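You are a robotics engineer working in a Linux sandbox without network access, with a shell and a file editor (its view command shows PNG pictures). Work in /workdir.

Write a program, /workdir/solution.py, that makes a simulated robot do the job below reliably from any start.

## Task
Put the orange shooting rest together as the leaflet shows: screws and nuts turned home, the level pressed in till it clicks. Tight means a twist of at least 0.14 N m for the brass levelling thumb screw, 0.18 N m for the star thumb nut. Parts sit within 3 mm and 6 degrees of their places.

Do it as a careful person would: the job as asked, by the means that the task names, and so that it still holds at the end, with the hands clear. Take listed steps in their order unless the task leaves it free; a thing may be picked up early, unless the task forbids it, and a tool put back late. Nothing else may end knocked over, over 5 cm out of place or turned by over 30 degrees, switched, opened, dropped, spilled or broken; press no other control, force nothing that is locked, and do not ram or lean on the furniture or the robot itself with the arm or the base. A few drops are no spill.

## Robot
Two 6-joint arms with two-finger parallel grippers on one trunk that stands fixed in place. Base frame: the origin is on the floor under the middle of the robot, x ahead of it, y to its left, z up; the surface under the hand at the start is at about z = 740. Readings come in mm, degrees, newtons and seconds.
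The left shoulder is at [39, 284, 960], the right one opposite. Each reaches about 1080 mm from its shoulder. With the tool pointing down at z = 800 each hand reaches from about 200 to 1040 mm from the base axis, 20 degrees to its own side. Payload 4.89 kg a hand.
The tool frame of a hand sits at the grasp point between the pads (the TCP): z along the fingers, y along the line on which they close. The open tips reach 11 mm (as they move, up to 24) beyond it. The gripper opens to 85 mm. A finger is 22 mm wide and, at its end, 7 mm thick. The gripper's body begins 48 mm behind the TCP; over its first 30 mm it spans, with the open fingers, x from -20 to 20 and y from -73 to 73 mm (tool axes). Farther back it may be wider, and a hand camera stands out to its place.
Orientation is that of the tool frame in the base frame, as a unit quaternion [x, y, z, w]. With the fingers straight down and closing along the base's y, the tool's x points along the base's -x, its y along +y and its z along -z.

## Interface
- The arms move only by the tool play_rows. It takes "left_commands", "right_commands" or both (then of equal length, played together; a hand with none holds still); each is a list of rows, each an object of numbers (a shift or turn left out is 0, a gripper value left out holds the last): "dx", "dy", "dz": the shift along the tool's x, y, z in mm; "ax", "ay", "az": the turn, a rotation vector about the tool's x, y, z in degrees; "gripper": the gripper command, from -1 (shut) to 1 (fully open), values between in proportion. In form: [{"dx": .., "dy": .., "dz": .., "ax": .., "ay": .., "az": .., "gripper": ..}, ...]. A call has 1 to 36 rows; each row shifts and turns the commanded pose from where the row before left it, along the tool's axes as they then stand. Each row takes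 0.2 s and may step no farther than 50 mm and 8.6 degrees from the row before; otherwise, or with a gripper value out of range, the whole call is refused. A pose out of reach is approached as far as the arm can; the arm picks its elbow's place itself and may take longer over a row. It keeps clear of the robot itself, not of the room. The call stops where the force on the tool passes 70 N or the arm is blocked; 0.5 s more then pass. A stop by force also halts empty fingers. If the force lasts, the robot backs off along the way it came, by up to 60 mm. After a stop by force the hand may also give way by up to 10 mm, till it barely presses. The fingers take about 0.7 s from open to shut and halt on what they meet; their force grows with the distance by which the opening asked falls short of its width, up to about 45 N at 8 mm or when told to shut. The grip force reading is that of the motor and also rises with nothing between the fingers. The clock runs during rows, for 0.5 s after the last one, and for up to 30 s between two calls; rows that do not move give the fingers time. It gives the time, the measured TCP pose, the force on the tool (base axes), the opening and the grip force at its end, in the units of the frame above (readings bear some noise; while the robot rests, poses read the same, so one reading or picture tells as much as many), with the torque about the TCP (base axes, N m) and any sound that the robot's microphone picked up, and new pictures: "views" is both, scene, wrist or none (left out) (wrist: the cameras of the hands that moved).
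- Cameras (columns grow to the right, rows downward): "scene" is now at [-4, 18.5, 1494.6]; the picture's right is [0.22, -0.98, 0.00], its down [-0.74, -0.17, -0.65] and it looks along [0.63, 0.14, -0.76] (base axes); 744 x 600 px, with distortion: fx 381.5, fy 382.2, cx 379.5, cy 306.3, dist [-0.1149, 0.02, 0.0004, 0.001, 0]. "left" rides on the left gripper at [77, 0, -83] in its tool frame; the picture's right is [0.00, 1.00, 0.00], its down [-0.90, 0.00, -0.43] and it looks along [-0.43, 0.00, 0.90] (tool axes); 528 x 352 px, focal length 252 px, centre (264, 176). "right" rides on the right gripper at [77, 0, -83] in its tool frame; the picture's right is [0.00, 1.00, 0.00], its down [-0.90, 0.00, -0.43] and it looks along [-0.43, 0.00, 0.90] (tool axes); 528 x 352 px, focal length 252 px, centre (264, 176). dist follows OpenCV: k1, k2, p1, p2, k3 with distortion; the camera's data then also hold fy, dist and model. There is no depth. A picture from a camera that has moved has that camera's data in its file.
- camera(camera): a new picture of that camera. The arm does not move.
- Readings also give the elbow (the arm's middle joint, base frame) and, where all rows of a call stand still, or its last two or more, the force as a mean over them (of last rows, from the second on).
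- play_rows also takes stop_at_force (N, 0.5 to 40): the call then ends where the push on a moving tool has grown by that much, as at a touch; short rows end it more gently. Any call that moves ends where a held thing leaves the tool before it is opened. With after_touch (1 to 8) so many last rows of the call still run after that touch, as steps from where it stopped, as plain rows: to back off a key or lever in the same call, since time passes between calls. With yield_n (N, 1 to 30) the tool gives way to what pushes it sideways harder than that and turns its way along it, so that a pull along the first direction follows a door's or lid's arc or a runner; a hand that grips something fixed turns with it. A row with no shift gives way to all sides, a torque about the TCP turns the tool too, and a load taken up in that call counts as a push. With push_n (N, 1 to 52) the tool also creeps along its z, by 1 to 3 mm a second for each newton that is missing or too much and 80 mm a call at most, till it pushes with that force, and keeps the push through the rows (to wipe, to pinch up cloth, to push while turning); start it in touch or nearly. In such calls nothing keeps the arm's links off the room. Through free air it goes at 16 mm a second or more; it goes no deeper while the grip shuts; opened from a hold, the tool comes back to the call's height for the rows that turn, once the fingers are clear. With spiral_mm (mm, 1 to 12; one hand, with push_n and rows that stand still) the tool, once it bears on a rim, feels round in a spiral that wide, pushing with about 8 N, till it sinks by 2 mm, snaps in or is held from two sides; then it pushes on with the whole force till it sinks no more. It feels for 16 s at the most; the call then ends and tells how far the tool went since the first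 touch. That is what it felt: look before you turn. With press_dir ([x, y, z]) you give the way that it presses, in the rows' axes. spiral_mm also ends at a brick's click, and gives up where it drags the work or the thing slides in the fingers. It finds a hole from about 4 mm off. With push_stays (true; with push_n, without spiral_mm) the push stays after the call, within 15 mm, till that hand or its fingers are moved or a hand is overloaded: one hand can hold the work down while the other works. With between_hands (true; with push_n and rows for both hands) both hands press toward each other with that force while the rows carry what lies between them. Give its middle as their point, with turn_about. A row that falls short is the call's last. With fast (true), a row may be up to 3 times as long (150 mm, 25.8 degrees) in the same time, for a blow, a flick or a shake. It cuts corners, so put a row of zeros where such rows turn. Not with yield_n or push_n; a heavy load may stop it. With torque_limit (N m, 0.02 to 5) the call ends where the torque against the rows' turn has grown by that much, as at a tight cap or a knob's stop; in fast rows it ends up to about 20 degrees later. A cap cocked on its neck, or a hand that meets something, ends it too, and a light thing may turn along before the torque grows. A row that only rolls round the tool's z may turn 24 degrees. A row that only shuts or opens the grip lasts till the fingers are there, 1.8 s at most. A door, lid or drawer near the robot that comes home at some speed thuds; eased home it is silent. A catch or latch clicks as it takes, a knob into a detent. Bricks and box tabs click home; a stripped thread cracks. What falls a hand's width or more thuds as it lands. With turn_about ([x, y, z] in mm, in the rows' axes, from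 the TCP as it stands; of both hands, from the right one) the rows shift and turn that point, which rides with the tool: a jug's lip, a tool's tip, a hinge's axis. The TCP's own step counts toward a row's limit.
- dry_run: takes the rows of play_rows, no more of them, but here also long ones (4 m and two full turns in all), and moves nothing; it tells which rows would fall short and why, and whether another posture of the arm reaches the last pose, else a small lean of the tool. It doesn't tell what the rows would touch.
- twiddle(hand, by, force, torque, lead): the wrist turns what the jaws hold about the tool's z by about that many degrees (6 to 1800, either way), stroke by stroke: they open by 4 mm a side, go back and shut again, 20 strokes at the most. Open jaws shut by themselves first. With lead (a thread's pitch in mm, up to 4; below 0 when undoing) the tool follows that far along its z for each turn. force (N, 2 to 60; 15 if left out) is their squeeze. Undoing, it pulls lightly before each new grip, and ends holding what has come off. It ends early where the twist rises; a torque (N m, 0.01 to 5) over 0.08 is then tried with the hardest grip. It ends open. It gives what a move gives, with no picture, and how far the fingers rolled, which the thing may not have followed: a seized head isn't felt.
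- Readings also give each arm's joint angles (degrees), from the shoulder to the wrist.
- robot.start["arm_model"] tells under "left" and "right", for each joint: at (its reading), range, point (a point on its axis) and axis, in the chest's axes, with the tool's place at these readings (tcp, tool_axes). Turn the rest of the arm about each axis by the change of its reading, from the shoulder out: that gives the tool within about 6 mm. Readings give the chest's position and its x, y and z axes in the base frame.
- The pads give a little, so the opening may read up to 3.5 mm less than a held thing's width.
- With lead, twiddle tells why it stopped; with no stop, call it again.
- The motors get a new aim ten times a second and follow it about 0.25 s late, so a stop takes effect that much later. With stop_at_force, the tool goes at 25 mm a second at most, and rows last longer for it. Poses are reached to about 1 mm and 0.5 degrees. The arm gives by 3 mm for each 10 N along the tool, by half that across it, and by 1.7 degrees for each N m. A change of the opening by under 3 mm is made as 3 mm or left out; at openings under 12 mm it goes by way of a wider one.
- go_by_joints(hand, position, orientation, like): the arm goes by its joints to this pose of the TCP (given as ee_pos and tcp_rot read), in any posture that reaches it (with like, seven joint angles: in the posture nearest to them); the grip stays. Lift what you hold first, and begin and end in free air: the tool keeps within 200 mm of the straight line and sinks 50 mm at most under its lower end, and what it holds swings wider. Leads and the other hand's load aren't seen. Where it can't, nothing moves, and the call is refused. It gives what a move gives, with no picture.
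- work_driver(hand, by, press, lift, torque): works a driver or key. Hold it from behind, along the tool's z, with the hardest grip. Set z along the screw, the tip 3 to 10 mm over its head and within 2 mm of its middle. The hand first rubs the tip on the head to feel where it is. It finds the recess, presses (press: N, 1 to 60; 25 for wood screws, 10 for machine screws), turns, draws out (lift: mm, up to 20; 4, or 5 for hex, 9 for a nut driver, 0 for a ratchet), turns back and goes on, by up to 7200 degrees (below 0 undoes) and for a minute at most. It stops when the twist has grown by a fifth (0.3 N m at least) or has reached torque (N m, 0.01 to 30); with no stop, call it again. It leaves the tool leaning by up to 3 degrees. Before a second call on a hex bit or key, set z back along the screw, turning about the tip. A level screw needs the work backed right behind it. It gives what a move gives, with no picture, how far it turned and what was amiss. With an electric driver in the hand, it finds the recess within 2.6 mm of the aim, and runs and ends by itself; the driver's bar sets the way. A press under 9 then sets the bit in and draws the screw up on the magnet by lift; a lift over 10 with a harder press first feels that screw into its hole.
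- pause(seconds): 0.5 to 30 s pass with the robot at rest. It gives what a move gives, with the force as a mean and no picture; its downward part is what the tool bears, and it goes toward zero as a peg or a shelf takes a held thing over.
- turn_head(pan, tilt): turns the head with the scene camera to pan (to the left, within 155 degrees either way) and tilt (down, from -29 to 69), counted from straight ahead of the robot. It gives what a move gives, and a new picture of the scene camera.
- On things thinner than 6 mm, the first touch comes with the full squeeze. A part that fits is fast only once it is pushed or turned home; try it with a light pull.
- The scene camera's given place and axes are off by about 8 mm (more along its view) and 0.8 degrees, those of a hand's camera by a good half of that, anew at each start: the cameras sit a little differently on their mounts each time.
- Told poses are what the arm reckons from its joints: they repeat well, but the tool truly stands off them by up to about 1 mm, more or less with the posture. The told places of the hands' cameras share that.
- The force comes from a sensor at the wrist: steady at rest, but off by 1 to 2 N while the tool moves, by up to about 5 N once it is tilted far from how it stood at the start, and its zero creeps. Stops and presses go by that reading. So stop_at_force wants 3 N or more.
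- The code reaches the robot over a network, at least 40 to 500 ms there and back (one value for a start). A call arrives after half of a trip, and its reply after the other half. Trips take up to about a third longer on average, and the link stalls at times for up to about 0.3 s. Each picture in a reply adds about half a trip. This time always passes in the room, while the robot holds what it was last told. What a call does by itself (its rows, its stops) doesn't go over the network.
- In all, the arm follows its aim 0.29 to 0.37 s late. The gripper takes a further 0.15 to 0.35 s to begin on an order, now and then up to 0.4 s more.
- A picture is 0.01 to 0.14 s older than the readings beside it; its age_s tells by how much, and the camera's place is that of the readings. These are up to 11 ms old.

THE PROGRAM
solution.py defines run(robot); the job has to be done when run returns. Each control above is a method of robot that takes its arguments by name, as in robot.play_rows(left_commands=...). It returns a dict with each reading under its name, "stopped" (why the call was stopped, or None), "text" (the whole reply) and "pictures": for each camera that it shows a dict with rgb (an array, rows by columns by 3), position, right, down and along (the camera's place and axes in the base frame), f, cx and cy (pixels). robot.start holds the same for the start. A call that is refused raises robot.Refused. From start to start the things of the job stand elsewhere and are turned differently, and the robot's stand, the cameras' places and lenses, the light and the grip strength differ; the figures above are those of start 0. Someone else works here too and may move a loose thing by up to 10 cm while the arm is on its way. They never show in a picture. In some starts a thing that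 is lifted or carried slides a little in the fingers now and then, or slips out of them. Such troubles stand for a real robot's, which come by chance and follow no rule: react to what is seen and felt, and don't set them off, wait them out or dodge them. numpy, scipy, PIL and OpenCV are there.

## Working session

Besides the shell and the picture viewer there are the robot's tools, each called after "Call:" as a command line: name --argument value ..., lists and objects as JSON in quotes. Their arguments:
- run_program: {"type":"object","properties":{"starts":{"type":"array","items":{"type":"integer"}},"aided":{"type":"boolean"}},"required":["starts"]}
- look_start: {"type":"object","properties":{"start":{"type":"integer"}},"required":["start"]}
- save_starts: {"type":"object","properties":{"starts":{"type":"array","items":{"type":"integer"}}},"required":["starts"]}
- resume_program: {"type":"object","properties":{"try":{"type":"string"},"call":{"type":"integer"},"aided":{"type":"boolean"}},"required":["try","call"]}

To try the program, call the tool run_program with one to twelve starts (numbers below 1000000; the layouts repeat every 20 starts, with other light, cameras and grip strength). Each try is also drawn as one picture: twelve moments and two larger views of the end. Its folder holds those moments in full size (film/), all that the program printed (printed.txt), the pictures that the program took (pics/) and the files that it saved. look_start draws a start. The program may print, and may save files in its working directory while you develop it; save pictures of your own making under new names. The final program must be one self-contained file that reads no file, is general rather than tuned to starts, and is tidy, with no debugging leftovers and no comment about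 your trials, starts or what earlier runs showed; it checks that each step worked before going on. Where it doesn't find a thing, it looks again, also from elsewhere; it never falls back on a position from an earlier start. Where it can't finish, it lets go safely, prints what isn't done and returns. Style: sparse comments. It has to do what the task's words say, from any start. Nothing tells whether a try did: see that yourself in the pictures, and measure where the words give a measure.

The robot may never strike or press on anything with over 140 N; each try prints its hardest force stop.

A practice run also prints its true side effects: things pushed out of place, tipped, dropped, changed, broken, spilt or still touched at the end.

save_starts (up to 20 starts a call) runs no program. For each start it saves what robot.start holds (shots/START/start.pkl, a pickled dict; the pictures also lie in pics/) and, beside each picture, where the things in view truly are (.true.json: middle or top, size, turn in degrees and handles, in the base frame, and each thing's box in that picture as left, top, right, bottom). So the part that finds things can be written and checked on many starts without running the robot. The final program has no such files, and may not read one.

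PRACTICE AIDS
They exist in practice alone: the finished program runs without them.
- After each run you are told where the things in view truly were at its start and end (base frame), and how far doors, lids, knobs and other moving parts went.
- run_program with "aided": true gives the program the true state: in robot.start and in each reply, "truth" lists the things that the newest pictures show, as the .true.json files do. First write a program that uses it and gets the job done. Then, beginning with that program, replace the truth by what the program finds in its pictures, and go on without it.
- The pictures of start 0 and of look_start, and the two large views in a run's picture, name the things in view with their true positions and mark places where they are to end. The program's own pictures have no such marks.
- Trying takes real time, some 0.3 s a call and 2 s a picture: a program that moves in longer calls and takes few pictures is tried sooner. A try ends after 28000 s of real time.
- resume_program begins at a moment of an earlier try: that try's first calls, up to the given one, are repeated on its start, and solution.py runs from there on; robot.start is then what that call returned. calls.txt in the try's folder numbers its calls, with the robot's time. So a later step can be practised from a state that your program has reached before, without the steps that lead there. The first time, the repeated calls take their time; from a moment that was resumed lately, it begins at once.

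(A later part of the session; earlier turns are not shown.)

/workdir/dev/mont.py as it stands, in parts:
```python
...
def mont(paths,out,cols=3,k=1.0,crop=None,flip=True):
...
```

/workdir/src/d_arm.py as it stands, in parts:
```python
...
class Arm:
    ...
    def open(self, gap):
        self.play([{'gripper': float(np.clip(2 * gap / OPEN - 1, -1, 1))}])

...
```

```bash
cd /workdir && cat src/d_arm.py && cat dev/e6.py && cat dev/measure.py
```

```text
# ---------------------------------------------------------------- the arms

class Trouble(Exception):
    """A step didn't work out and has to be tried again."""


class Arm:
    """One arm with its gripper and camera."""

    UPPER, FORE, OFFSET, WRIST, TOOL = 425.0, 392.0, 134.0, 100.0, 242.0
    LOW, HIGH = np.array([-100, -60, 16, -10, 22, -171]), np.array([100, 100, 146, 215, 158, 171])

    def __init__(self, robot, name, world):
        self.robot, self.name, self.world = robot, name, world
        self.side = 1 if name == 'left' else -1
        self.base = np.add(robot.start['chest position'], robot.start['arm_model'][name]['point'][0])
        self.mount = np.eye(4)
        self.held, self.hold = None, None
        self.note(robot.start)
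        self.aim = self.pose
        self.home = self.forward(np.array([[-32, -8, 108, 100, 90, -20]]))[0][0]

    def note(self, reply):
        self.reply = reply
        self.pose = shift(*reply[self.name + '_ee_pos'])
        self.pose[:3, :3] = Rotation.from_quat(reply[self.name + '_tcp_rot']).as_matrix()
        self.gap = reply[self.name + '_finger_gap']
        self.force = np.array(reply[self.name + '_wrist_force'])
        self.joints = np.delete(reply[self.name + '_joint angles'], 2)
        return reply

    def forward(self, joints):
        """Tool poses, and points along the links, for rows of joint angles."""
        q = np.radians(joints).T[..., None]
        heading, pitch, lean = -self.side * q[0], q[1] + q[2] - q[3], self.side * (q[4] - np.pi / 2)
        u, v = np.cos(heading) * X + np.sin(heading) * Y, np.cos(heading) * Y - np.sin(heading) * X
        elbow = self.base + self.UPPER * (np.sin(q[1]) * u + np.cos(q[1]) * Z)
        end = elbow + self.FORE * (np.sin(q[1] + q[2]) * u + np.cos(q[1] + q[2]) * Z)
        bend = end - self.side * self.OFFSET * v
        out = np.cos(pitch) * u - np.sin(pitch) * Z
        wrist = bend + self.WRIST * out
        z = np.sin(lean) * v - np.cos(lean) * np.cross(out, v)
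        x = -np.cos(q[5]) * out + self.side * np.sin(q[5]) * np.cross(z, out)
        poses = np.tile(np.eye(4), (len(joints), 1, 1))
        poses[:, :3] = np.stack([x, np.cross(z, x), z, wrist + self.TOOL * z], -1)
        links = [elbow + k * (end - elbow) for k in (0, 0.25, 0.5, 0.75, 1)] + [(end + bend) / 2, bend, wrist]
        return poses, np.stack(links, 1)

    def inverse(self, poses):
        """Joint angles in the elbow-up posture, and by how many degrees they keep within their ranges."""
        x, z = poses[:, :3, 0], poses[:, :3, 2]
        wrist = poses[:, :3, 3] - self.TOOL * z - self.base
        heading = np.arctan2(wrist[:, 1], wrist[:, 0]) + self.side * np.arcsin(
            self.OFFSET / np.maximum(norm(wrist[:, :2]), self.OFFSET))
        u = np.cos(heading)[:, None] * X + np.sin(heading)[:, None] * Y
        v = np.cross(Z, u)
        out = unit(np.cross(z, v))
        bend = wrist - self.WRIST * out
        r, h = np.sum(bend * u, 1), bend[:, 2]
        elbow = np.arccos(np.clip((r * r + h * h - self.UPPER ** 2 - self.FORE ** 2) / (2 * self.UPPER * self.FORE), -1, 1))
        shoulder = np.arctan2(r, h) - np.arctan2(self.FORE * np.sin(elbow), self.UPPER + self.FORE * np.cos(elbow))
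        pitch = np.arctan2(-out[:, 2], np.sum(out * u, 1))
        lean = np.arcsin(np.clip(np.sum(z * v, 1), -1, 1))
        roll = np.arctan2(self.side * np.sum(x * np.cross(z, out), 1), -np.sum(x * out, 1))
        joints = np.degrees(np.stack([-self.side * heading, shoulder, elbow, shoulder + elbow - pitch,
                                      np.pi / 2 + self.side * lean, roll], 1))
        return joints, np.minimum(joints - self.LOW, self.HIGH - joints).min(1)

    def room(self, poses, gap, solids, within=12.0, load=None):
        """The least clearance of hand, links and load at each pose."""
        points, needs = hand_points(round(gap))
        if load is not None:
            points, needs = np.vstack([points, load]), np.r_[needs, np.zeros(len(load))]
        room = (clearance(carried(poses, points), solids, within + 4) - needs).min(1)
        links = self.forward(self.inverse(poses)[0])[1]
        return np.minimum(np.minimum(room, clearance(links, solids, within + 68).min(1) - 68), within)

    def route(self, goal):
        """Poses that lead to the goal clear of all that is known, or None."""
        solids, load = self.world.solids([self.held]), None
        if self.held:
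            load = apply(self.hold, self.held.kind.rough.edges[:, :3])
        ends = np.array([self.pose, goal])
        allowed = np.minimum(self.room(ends, self.gap, solids, 15, load) - 1, 14)
        top = max(self.pose[2, 3], goal[2, 3])
        for rise, back in ((None, 0), (0, 0), (40, 0), (90, 0), (150, 0), (40, 70), (90, 70), (150, 70), (150, 150), (220, 150)):
            stops = list(ends)
            if rise is not None:
                stops[1:1] = [shift(*unit((self.base - T[:3, 3]) * (1, 1, 0)) * back) @ shift(z=top + rise - T[2, 3]) @ T
                              for T in ends]
            path = self.through(np.array(stops))
            if path is not None:
                away = norm(path[:, None, :3, 3] - ends[:, :3, 3])
                if (self.room(path, self.gap, solids, 15, load) >= np.minimum((allowed + 0.15 * away).min(1), 14)).all():
                    return path
        return None

    def through(self, stops):
        """Closely spaced poses along straight lines in joint space."""
        joints, margin = self.inverse(stops)
        if (margin[1:] < 0).any():
            return None
        errors = np.array([inv(a) @ b for a, b in zip(self.forward(joints)[0], stops)])
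        path = []
        for i in range(len(stops) - 1):
            line = self.forward(np.linspace(joints[i], joints[i + 1], 12))[0]
            length = norm(np.diff(line[:, :3, 3], axis=0)).max() * 11
            turned = max(norm(rotvec(inv(a) @ b)) for a, b in zip(line, line[1:])) * 11
            count = int(np.ceil(max(length / 20, turned / 4)))
            if count:
                path += list(self.forward(np.linspace(joints[i], joints[i + 1], count + 1)[1:])[0][:-1]) + [stops[i + 1]]
        return np.array(path or [stops[-1]])

    def rows(self, poses):
        rows = []
        for a, b in zip([self.aim] + list(poses), poses):
            step = inv(a) @ b
            rows.append(dict(zip(('dx', 'dy', 'dz', 'ax', 'ay', 'az'), map(float, (*step[:3, 3], *rotvec(step))))))
        return rows

    def play(self, rows, **options):
        """Plays rows and keeps track of the commanded pose that the next ones count from."""
        self.note(self.robot.play_rows(**{self.name + '_commands': rows}, **options))
        for row in rows:
            step = [row.get(k, 0) for k in ('dx', 'dy', 'dz', 'ax', 'ay', 'az')]
            self.aim = self.aim @ shift(*step[:3]) @ turn(step[3:])
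        lag = inv(self.aim) @ self.pose
        trust = 1 if self.reply['stopped'] or 'push_n' in options or norm(lag[:3, 3]) > 15 else 0.3
        self.aim = self.aim @ shift(*lag[:3, 3] * trust) @ turn(rotvec(lag) * trust)
        return self.reply

    def travel(self, goal):
        """Goes to a pose through free air."""
        for _ in range(4):
            path = self.route(goal)
            if path is None:
                raise Trouble('no clear way for the %s arm' % self.name)
            path = list(path[::-2][::-1])
            while path and not self.play(self.rows(path[:36]))['stopped']:
                path = path[36:]
            if norm(self.pose[:3, 3] - goal[:3, 3]) < 4 and norm(rotvec(inv(self.pose) @ goal)) < 2:
                return
            if self.reply['stopped']:
                break
        raise Trouble('the %s arm did not arrive: %s' % (self.name, self.reply['stopped']))

    def line(self, goal, step=15.0, **options):
        """Goes straight to a pose nearby; tells whether the move was stopped."""
        way, twist = goal[:3, 3] - self.aim[:3, 3], rotvec(inv(self.aim) @ goal)
        count = int(np.clip(np.ceil(max(norm(way) / step, norm(twist) / 5)), 1, 36))
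        poses = [shift(*way * k) @ self.aim @ turn(twist * k) for k in np.arange(1, count + 1) / count]
        return self.play(self.rows(poses), **options)['stopped']

    def open(self, gap):
        self.play([{'gripper': float(np.clip(2 * gap / OPEN - 1, -1, 1))}])

    def park(self):
        if norm(self.pose[:3, 3] - self.home[:3, 3]) > 10:
            self.travel(self.home)

    def viewpoints(self, target, distance, subject=None):
        """Clear tool poses that point the camera at the target, with their pitch, azimuth and blocked share."""
        grid = np.array(list(itertools.product((10, 25, 40, 52), range(-180, 180, 20))), float)
        poses = np.array([shift(*target) @ turn(Z, azimuth) @ turn(Y, -pitch) @ DOWN @ turn(Z, 90) @ shift(z=-distance)
                          @ turn(X, -5) @ inv(CAMERA) for pitch, azimuth in grid])
        good = self.inverse(poses)[1] > 3
        if good.any():
            good[good] = self.room(poses[good], self.gap, self.world.solids(), 16) > 15
        others = Shape([s for s in self.world.solids([subject]) if s.least[2] < target[2] + distance])
        marks = target + 10 * np.array([Z, X + Z, Z - X, Y + Z, Z - Y])
        blocked = np.array([others.hides(marks, (T @ CAMERA)[:3, 3]).mean() for T in poses[good]])
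        return poses[good], *grid[good].T, blocked
import pickle,os,time
def run(robot):
    log=open('log.txt','w',buffering=1)
    W=World(); arms={n:Arm(robot,n,W) for n in('left','right')}
    a=arms['left']
    tr={}
    def upd(r):
        for t in r.get('truth') or []: tr[t['name'],tuple(t['centre'])]=t
    upd(robot.start)
    ring=[t for t in tr.values() if 'ring' in t['name']][0]['centre']
    W.set_bench(shift(ring[0]+45,ring[1]-215,752))
    blocks=[]
    for t in tr.values():
        c=np.array(t['centre']); r=max(t['size'][:2])/2
        W.fixed.append(rod(r,740,t['foot_top_z'][1],None,*c[:2]))
    for b in arms.values(): b.park()
    out=[]
    r=robot.camera(camera='scene'); upd(r); out.append(dict(tag='scene',pic=r['pictures']['scene']))
    def snap(a,tag,T):
        try: a.travel(T)
        except Trouble as e: print(tag,e,a.inverse(T[None]),file=log); return
        r=robot.camera(camera=a.name); upd(r)
        out.append(dict(tag=tag,arm=a.name,pic=r['pictures'][a.name],pose=a.pose,gap=a.gap))
    def want(a,tag,t,d,p0,a0):
        P,p,az,bl=a.viewpoints(apply(W.bench,t),d)
        if not len(P): print('none',tag,t,file=log); return
        i=np.argmin(abs(p-p0)/10+abs((az-a0+180)%360-180)/30); print(a.name,tag,t,p[i],az[i],file=log); snap(a,tag,P[i])
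    done=set()
    for a in arms.values():
        s=a.side
        for d,p0,a0 in ((300,25,0),(230,40,-60*s),(230,25,-140*s),(230,40,40*s),(230,10,100*s)): want(a,'cal',(-15,0,35),d,p0,a0)
        for t,a0 in (((-200,110*s,0),0),((-200,350*s,0),20*s),((20,340*s,0),-20*s),((0,140*s,0),-40*s)): want(a,'survey',t,330,15,a0)
        for k,t in list(tr.items()):
            c=np.array(t['centre']); nm=t['name']
            if k in done or (c[1]-W.bench[1,3])*s<0: continue
            if any(w in nm for w in('ring','wheel','pin','washer')) and (ring[0]+ring[1])%100>30: continue
            if any(w in nm for w in('base','board','leaflet')): continue
            done.add(k)
            W.fixed,keep=[f for f in W.fixed if not(f.tone is None and norm(f.centre[:2]-c[:2])<1)],W.fixed
            d=150+max(0,max(t['size'])-50)*0.65
            P,p,az,bl=a.viewpoints(c,d); W.fixed=keep
            if len(P): ok=a.room(P,85,keep,16)>12; P,p,az,bl=P[ok],p[ok],az[ok],bl[ok]
            if not len(P): print('none',nm,file=log); continue
            dirs=(P@CAMERA)[:,:3,2]; got=[]
            for n in range(3):
                far=abs(a.inverse(P)[0]-a.joints).max(1)
                spread=np.min([angle(dirs,g) for g in got],0) if got else -abs(p-25)
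                i=np.argmax(np.minimum(spread,42)-far/12-60*bl); got.append(dirs[i]); snap(a,k,P[i])
        a.park()
    pickle.dump(dict(views=out,truth=list(tr.values()),bench=W.bench),open('data.pkl','wb'))
# dev: fit shape dimensions to pictures
import sys; sys.path.insert(0,'/workdir/src')
from a_geom import *
import pickle
class V:
    def __init__(s,path,cal=np.zeros(6)):
        d=pickle.load(open(path,'rb')); s.name=path.split('/')[-1][:-4]; s.d=d
        s.rgb=d['rgb']; s.f=d['f']; s.c=np.array([d['cx'],d['cy']])
        s.told=np.eye(4); u,_,vt=np.linalg.svd(np.c_[d['right'],d['down'],d['along']]); s.told[:3,:3]=u@vt; s.told[:3,3]=d['position']
        s.img=cv2.GaussianBlur(np.sqrt(s.rgb.astype(np.float32)/255+0.01),(0,0),0.7)
        s.set(cal)
    def set(s,cal): s.T=s.told@shift(*cal[:3])@turn(cal[3:]); s.eye=s.T[:3,3]
    def proj(s,P):
        q=apply(inv(s.T),P); return q[:,:2]/np.maximum(q[:,2:],1)*s.f+s.c
    def ray(s,uv): return unit(s.T[:3,:3]@np.r_[(np.array(uv)-s.c)/s.f,1])
    def free(s,uv):
        u,v=uv.T; return (u>4)&(u<523)&(v>4)&(v<347)&~((v>215)&(abs(u-264)>70)&(v-215>(abs(u-264)-130)*0.6))
def match(v,uv,n,L):
    k=np.arange(-L-1,L+1.01,0.5,dtype=np.float32)
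    xy=(uv[:,None]+n[:,None]*k[None,:,None]).astype(np.float32)
    pr=cv2.remap(v.img,xy[...,0],xy[...,1],cv2.INTER_LINEAR,borderMode=cv2.BORDER_REPLICATE)
    g=norm(pr[:,2:]-pr[:,:-2]); k=k[1:-1]
    pk=(g[:,1:-1]>=g[:,2:])&(g[:,1:-1]>g[:,:-2])
    sc=pk*np.sqrt(g[:,1:-1])*np.exp(-k[1:-1]**2/(2*(L/1.7)**2))
    i=sc.argmax(1)+1; r=np.arange(len(i))
    a,b,c=g[r,i-1],g[r,i],g[r,i+1]
    off=k[i]+0.25*(a-c)/np.minimum(a-2*b+c,-1e-6)
    return np.clip(off,-L,L),b*(sc.max(1)>0)
def vis(sh,eye):
    rows=sh.edges; ray=eye-rows[:,:3]
    f1,f2=np.sum(ray*rows[:,6:9],1)>0,np.sum(ray*rows[:,9:12],1)>0
    i=np.nonzero((f1^f2)|f1&(rows[:,13]>0))[0]
    return i[~sh.hides(rows[i,:3],eye)]
def fit(build,par,views,free,cal,fitcal=False,Ls=(8,6,4,3,2,2),prior=0.05):
    par=dict(par); cal=np.array(cal,float); p0=dict(par)
    for L in Ls:
        for v in views: v.set(cal)
        sh=build(par); E=sh.edges; D=[]
        for k in free:
            e=build({**par,k:par[k]+2e-3}).edges
            if e.shape!=E.shape:
                from scipy.spatial import cKDTree
                dd,ii=cKDTree(e[:,:6]).query(E[:,:6]); d=(e[ii,:3]-E[:,:3])/2e-3; d[dd>0.05]=0; D.append(d)
            else: D.append((e[:,:3]-E[:,:3])/2e-3)
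        Js,rs,ws=[],[],[]
        for v in views:
            i=vis(sh,v.eye); uv=v.proj(E[i,:3]); ok=v.free(uv); i=i[ok]; uv=uv[ok]
            if len(i)==0: continue
            P=E[i,:3]; t=v.proj(P+E[i,3:6]*.1)-uv; ln=norm(t)*10*E[i,12]; t=unit(t); n=np.c_[-t[:,1],t[:,0]]
            off,g=match(v,uv,n,L)
            J=[np.sum((v.proj(P+d[i]*.01)-uv)*n,1)*100 for d in D]
            if fitcal:
                for j in range(6):
                    v.set(cal+np.eye(6)[j]*.01); J.append(np.sum((v.proj(P)-uv)*n,1)*100)
                v.set(cal)
            Js.append(np.array(J).T); rs.append(off); ws.append(g**2/(g**2+.03**2)*np.minimum(ln/3,1))
        J,r,w0=np.vstack(Js),np.concatenate(rs),np.concatenate(ws); x=np.zeros(J.shape[1])
        for it in range(8):
            w=w0/(1+((r-J@x)/(L*.3))**2)
            x=np.linalg.solve(J.T@(J*w[:,None])+prior*np.eye(len(x)),J.T@(w*r))
        for j,k in enumerate(free): par[k]+=x[j]
        if fitcal: cal+=x[len(free):]
    for v in views: v.set(cal)
    print('rms',np.sqrt(np.sum(w*(r-J@x)**2)/w.sum()).round(2),{k:round(float(par[k]),2) for k in free},cal.round(2).tolist())
    return par,cal
def overlay(sh,v,k=3,box=None):
    i=vis(sh,v.eye); uv=v.proj(sh.edges[i,:3])
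    im=cv2.resize((255*(v.rgb[:,:,::-1]/255.)**.7).astype(np.uint8),None,fx=k,fy=k,interpolation=cv2.INTER_CUBIC)
    for p in (uv+.5)*k-.5:
        if 0<p[0]<im.shape[1] and 0<p[1]<im.shape[0]: cv2.circle(im,(int(round(p[0])),int(round(p[1]))),1,(0,255,0),-1)
    if box:
        c=v.proj(sh.centre[None])[0]*k; im=cv2.getRectSubPix(im,box,tuple(map(float,c)))
    return im
def sheet(ims,cols,out='/workdir/pics/a.png'):
    ims=[i[::-1,::-1] for i in ims]
    while len(ims)%cols: ims.append(ims[0]*0)
    cv2.imwrite(out,np.vstack([np.hstack(ims[i:i+cols]) for i in range(0,len(ims),cols)]))
def W(solids,marks,T):
    ms=[]
    for m in marks:
        m.points=apply(T,m.points); m.normal=T[:3,:3]@m.normal; ms.append(m)
    return Shape([s.moved(T) for s in solids],ms)
class P(dict):
    __getattr__=dict.__getitem__
def tri(pairs):
    A=np.zeros((3,3));b=np.zeros(3)
    for v,uv in pairs:
        d=v.ray(uv);M=np.eye(3)-np.outer(d,d);A+=M;b+=M@v.eye
    return np.linalg.solve(A,b).round(1)
```

View /workdir/start0/pics/000_scene.png

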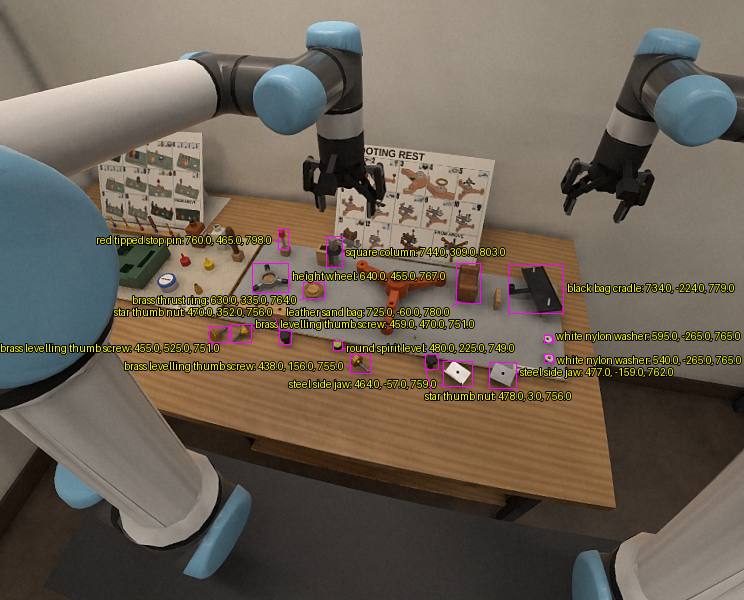

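```bash
cd /workdir && ls runs runs/008_start0 && cat dev/mont.py dev/base.py && python3 -c "
import pickle
d=pickle.load(open('runs/008_start0/data.pkl','rb'))
print(d['bench'])
for t in d['truth']: print(t)
for v in d['views']: print(v['tag'],v.get('arm'),list(v['pic'].keys()) if v['tag']=='scene' else '')
"
```

```text
runs:
002_start1
003_start1
004_start1
005_start1
006_start3
007_start1
008_start0
008_start17
008_start4
008_start7

runs/008_start0:
calls.txt
data.pkl
film
film.png
log.txt
pics
printed.txt
solution.py
import sys,pickle,cv2,numpy as np
def L(p):
    if p.endswith('.pkl'): return np.ascontiguousarray(pickle.load(open(p,'rb'))['rgb'][:,:,::-1])
    return cv2.imread(p)
def mont(paths,out,cols=3,k=1.0,crop=None,flip=True):
    ims=[]
    for p in paths:
        im=L(p) if isinstance(p,str) else p
        if crop: im=im[crop[1]:crop[3],crop[0]:crop[2]]
        if flip: im=im[::-1,::-1]
        im=cv2.resize(im,None,fx=k,fy=k,interpolation=cv2.INTER_CUBIC if k>1 else cv2.INTER_AREA)
        if isinstance(p,str): cv2.putText(im,p.split('/')[-1][:-4],(3,14),0,0.5,(0,255,255),1)
        ims.append(im)
    H=max(i.shape[0] for i in ims);W=max(i.shape[1] for i in ims)
    ims=[cv2.copyMakeBorder(i,0,H-i.shape[0],0,W-i.shape[1],0) for i in ims]
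    while len(ims)%cols: ims.append(ims[0]*0)
    cv2.imwrite(out,np.vstack([np.hstack(ims[i:i+cols]) for i in range(0,len(ims),cols)]))
if __name__=='__main__':
    cols=int(sys.argv[1]);k=float(sys.argv[2]);crop=eval(sys.argv[3])
    mont(sys.argv[4:],'/workdir/pics/a.png',cols,k,crop)
import numpy as np, cv2, pickle, os, sys, time
from scipy.spatial.transform import Rotation as Rot
def Rz(a): return Rot.from_euler('z',a,degrees=True).as_matrix()
def Ry(a): return Rot.from_euler('y',a,degrees=True).as_matrix()
def Rx(a): return Rot.from_euler('x',a,degrees=True).as_matrix()
DOWN=np.diag([-1.,1,-1])
CAMP=np.array([77.,0,-83])
class B:
    def __init__(s,robot):
        s.r=robot; s.last=robot.start; s.n=0
    def pose(s,h):
        return np.array(s.last[h+'_ee_pos'],float), Rot.from_quat(s.last[h+'_tcp_rot']).as_matrix()
    def rows(s,h,p,R,step=45,astep=8,grip=None):
        p0,R0=s.pose(h); p=np.array(p,float)
        rv=Rot.from_matrix(R0.T@R).as_rotvec(degrees=True)
        n=int(max(1,np.ceil(np.linalg.norm(p-p0)/step),np.ceil(np.linalg.norm(rv)/astep)))
        out=[];Rc=R0
        for i in range(n):
            d=Rc.T@(p-p0)/n; a=rv/n
            row=dict(dx=d[0],dy=d[1],dz=d[2],ax=a[0],ay=a[1],az=a[2])
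            row={k:float(v) for k,v in row.items()}
            if grip is not None: row['gripper']=grip
            out.append(row); Rc=Rc@Rot.from_rotvec(a,degrees=True).as_matrix()
        return out
    def move(s,h,p,R,step=45,astep=8,grip=None,**kw):
        rows=s.rows(h,p,R,step,astep,grip)
        for i in range(0,len(rows),36):
            s.last=s.r.play_rows(**{h+'_commands':rows[i:i+36]},**kw)
            if s.last['stopped']: print('STOP',s.last['stopped']); break
        return s.last
    def shot(s,h,name):
        r=s.r.camera(camera=h); pic=r['pictures'][h]
        d=dict(pic); d['tcp']=s.pose(h) if h!='scene' else None
        pickle.dump(d,open(name+'.pkl','wb'))
        return d
    def look(s,h,target,R,dist):
        al=R@np.array([-0.43,0,0.9028])
        p=np.array(target,float)-al*dist-R@CAMP
        return p
def view(b,h,name,target,yaw,pitch,dist):
    # pitch: angle of the camera's axis from the vertical, leaning toward yaw
    R=Rz(yaw)@Ry(25.5-pitch)@DOWN
    p=b.look(h,target,R,dist)
    r=b.move(h,p,R)
    if np.linalg.norm(p-r[h+'_ee_pos'])>3: print('short',name,p,r[h+'_ee_pos'])
    r=b.r.camera(camera=h); d=dict(r['pictures'][h]); d['tcp']=b.pose(h); d['truth']=r.get('truth')
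    pickle.dump(d,open(name+'.pkl','wb'))
    return r
[[  1.   0.   0. 675.]
 [  0.   1.   0. 120.]
 [  0.   0.   1. 752.]
 [  0.   0.   0.   1.]]
{'name': 'brass thrust ring', 'centre': [630.0, 335.0, 764.0], 'size': [54.0, 54.0, 4.0], 'yaw': -90.0, 'tilt': 0, 'foot_top_z': [762.0, 766.0]}
{'name': 'height wheel', 'centre': [640.0, 455.0, 767.0], 'size': [87.0, 101.0, 14.0], 'yaw': -90.0, 'tilt': 0, 'foot_top_z': [760.0, 774.0]}
{'name': 'square column', 'centre': [744.0, 309.0, 803.0], 'size': [44.0, 44.0, 94.0], 'yaw': 143.0, 'tilt': 1, 'foot_top_z': [756.0, 850.0]}
{'name': 'black bag cradle', 'centre': [734.0, -224.0, 779.0], 'size': [172.0, 113.0, 58.0], 'yaw': 10.0, 'tilt': 13, 'foot_top_z': [729.0, 829.0]}
{'name': 'red tipped stop pin', 'centre': [760.0, 465.0, 798.0], 'size': [18.0, 18.0, 83.0], 'yaw': -90.0, 'tilt': 0, 'foot_top_z': [757.0, 840.0]}
{'name': 'steel side jaw', 'centre': [464.0, -57.0, 759.0], 'size': [39.0, 50.0, 28.0], 'yaw': -30.0, 'tilt': 19, 'foot_top_z': [740.0, 779.0]}
{'name': 'white nylon washer', 'centre': [595.0, -265.0, 765.0], 'size': [20.0, 20.0, 3.0], 'yaw': -90.0, 'tilt': 0, 'foot_top_z': [764.0, 767.0]}
{'name': 'steel side jaw', 'centre': [477.0, -159.0, 762.0], 'size': [39.0, 50.0, 28.0], 'yaw': -18.0, 'tilt': 30, 'foot_top_z': [740.0, 784.0]}
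{'name': 'white nylon washer', 'centre': [540.0, -265.0, 765.0], 'size': [20.0, 20.0, 3.0], 'yaw': -90.0, 'tilt': 0, 'foot_top_z': [764.0, 767.0]}
{'name': 'leather sand bag', 'centre': [725.0, -60.0, 780.0], 'size': [90.0, 50.0, 56.0], 'yaw': 0.0, 'tilt': 0, 'foot_top_z': [752.0, 808.0]}
{'name': 'brass levelling thumb screw', 'centre': [459.0, 470.0, 751.0], 'size': [30.0, 30.0, 47.0], 'yaw': 143.0, 'tilt': 72, 'foot_top_z': [729.0, 772.0]}
{'name': 'brass levelling thumb screw', 'centre': [455.0, 525.0, 751.0], 'size': [30.0, 30.0, 47.0], 'yaw': -21.0, 'tilt': 72, 'foot_top_z': [729.0, 772.0]}
{'name': 'brass levelling thumb screw', 'centre': [438.0, 156.0, 755.0], 'size': [30.0, 30.0, 47.0], 'yaw': -124.0, 'tilt': 90, 'foot_top_z': [740.0, 770.0]}
{'name': 'round spirit level', 'centre': [480.0, 225.0, 749.0], 'size': [22.0, 22.0, 19.0], 'yaw': 88.0, 'tilt': 0, 'foot_top_z': [740.0, 759.0]}
{'name': 'star thumb nut', 'centre': [470.0, 352.0, 756.0], 'size': [29.0, 29.0, 33.0], 'yaw': -28.0, 'tilt': 0, 'foot_top_z': [740.0, 773.0]}
{'name': 'star thumb nut', 'centre': [478.0, 3.0, 756.0], 'size': [29.0, 29.0, 33.0], 'yaw': 58.0, 'tilt': 0, 'foot_top_z': [740.0, 773.0]}
{'name': 'steel side jaw', 'centre': [408.0, -154.0, 754.0], 'size': [39.0, 50.0, 28.0], 'yaw': -21.0, 'tilt': 0, 'foot_top_z': [740.0, 768.0]}
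scene None ['position', 'right', 'down', 'along', 'f', 'cx', 'cy', 'fy', 'dist', 'model', 'age_s', 'rgb']
cal left 
cal left 
cal left 
cal left 
cal left 
survey left 
survey left 
survey left 
survey left 
('square column', (744.0, 309.0, 803.0)) left 
('square column', (744.0, 309.0, 803.0)) left 
('square column', (744.0, 309.0, 803.0)) left 
('brass levelling thumb screw', (459.0, 470.0, 751.0)) left 
('brass levelling thumb screw', (459.0, 470.0, 751.0)) left 
('brass levelling thumb screw', (459.0, 470.0, 751.0)) left 
('brass levelling thumb screw', (455.0, 525.0, 751.0)) left 
('brass levelling thumb screw', (455.0, 525.0, 751.0)) left 
('brass levelling thumb screw', (455.0, 525.0, 751.0)) left 
('brass levelling thumb screw', (438.0, 156.0, 755.0)) left 
('brass levelling thumb screw', (438.0, 156.0, 755.0)) left 
('brass levelling thumb screw', (438.0, 156.0, 755.0)) left 
('round spirit level', (480.0, 225.0, 749.0)) left 
('round spirit level', (480.0, 225.0, 749.0)) left 
('round spirit level', (480.0, 225.0, 749.0)) left 
('star thumb nut', (470.0, 352.0, 756.0)) left 
('star thumb nut', (470.0, 352.0, 756.0)) left 
('star thumb nut', (470.0, 352.0, 756.0)) left 
cal right 
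cal right 
cal right 
cal right 
cal right 
survey right 
survey right 
survey right 
survey right 
('black bag cradle', (734.0, -224.0, 779.0)) right 
('black bag cradle', (734.0, -224.0, 779.0)) right 
('black bag cradle', (734.0, -224.0, 779.0)) right 
('steel side jaw', (464.0, -57.0, 759.0)) right 
('steel side jaw', (464.0, -57.0, 759.0)) right 
('steel side jaw', (464.0, -57.0, 759.0)) right 
('steel side jaw', (477.0, -159.0, 762.0)) right 
('steel side jaw', (477.0, -159.0, 762.0)) right 
('steel side jaw', (477.0, -159.0, 762.0)) right 
('leather sand bag', (725.0, -60.0, 780.0)) right 
('leather sand bag', (725.0, -60.0, 780.0)) right 
('leather sand bag', (725.0, -60.0, 780.0)) right 
('star thumb nut', (478.0, 3.0, 756.0)) right 
('star thumb nut', (478.0, 3.0, 756.0)) right 
('star thumb nut', (478.0, 3.0, 756.0)) right 
```

```bash
cd /workdir/dev && export OMP_NUM_THREADS=1 OPENBLAS_NUM_THREADS=1 && python3 -c "
import pickle,numpy as np,cv2
from mont import mont
d=pickle.load(open('../runs/008_start7/data.pkl','rb'))
ims=[np.ascontiguousarray(v['pic']['rgb'][:,:,::-1]) for v in d['views'] if v['tag'] in('survey',)]
ims+=[np.ascontiguousarray(v['pic']['rgb'][:,:,::-1]) for v in d['views'] if v['tag'] in('cal',)][:1]
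mont(ims,'../pics/a.png',3,1.0)
"
```

```text
(no output)
```

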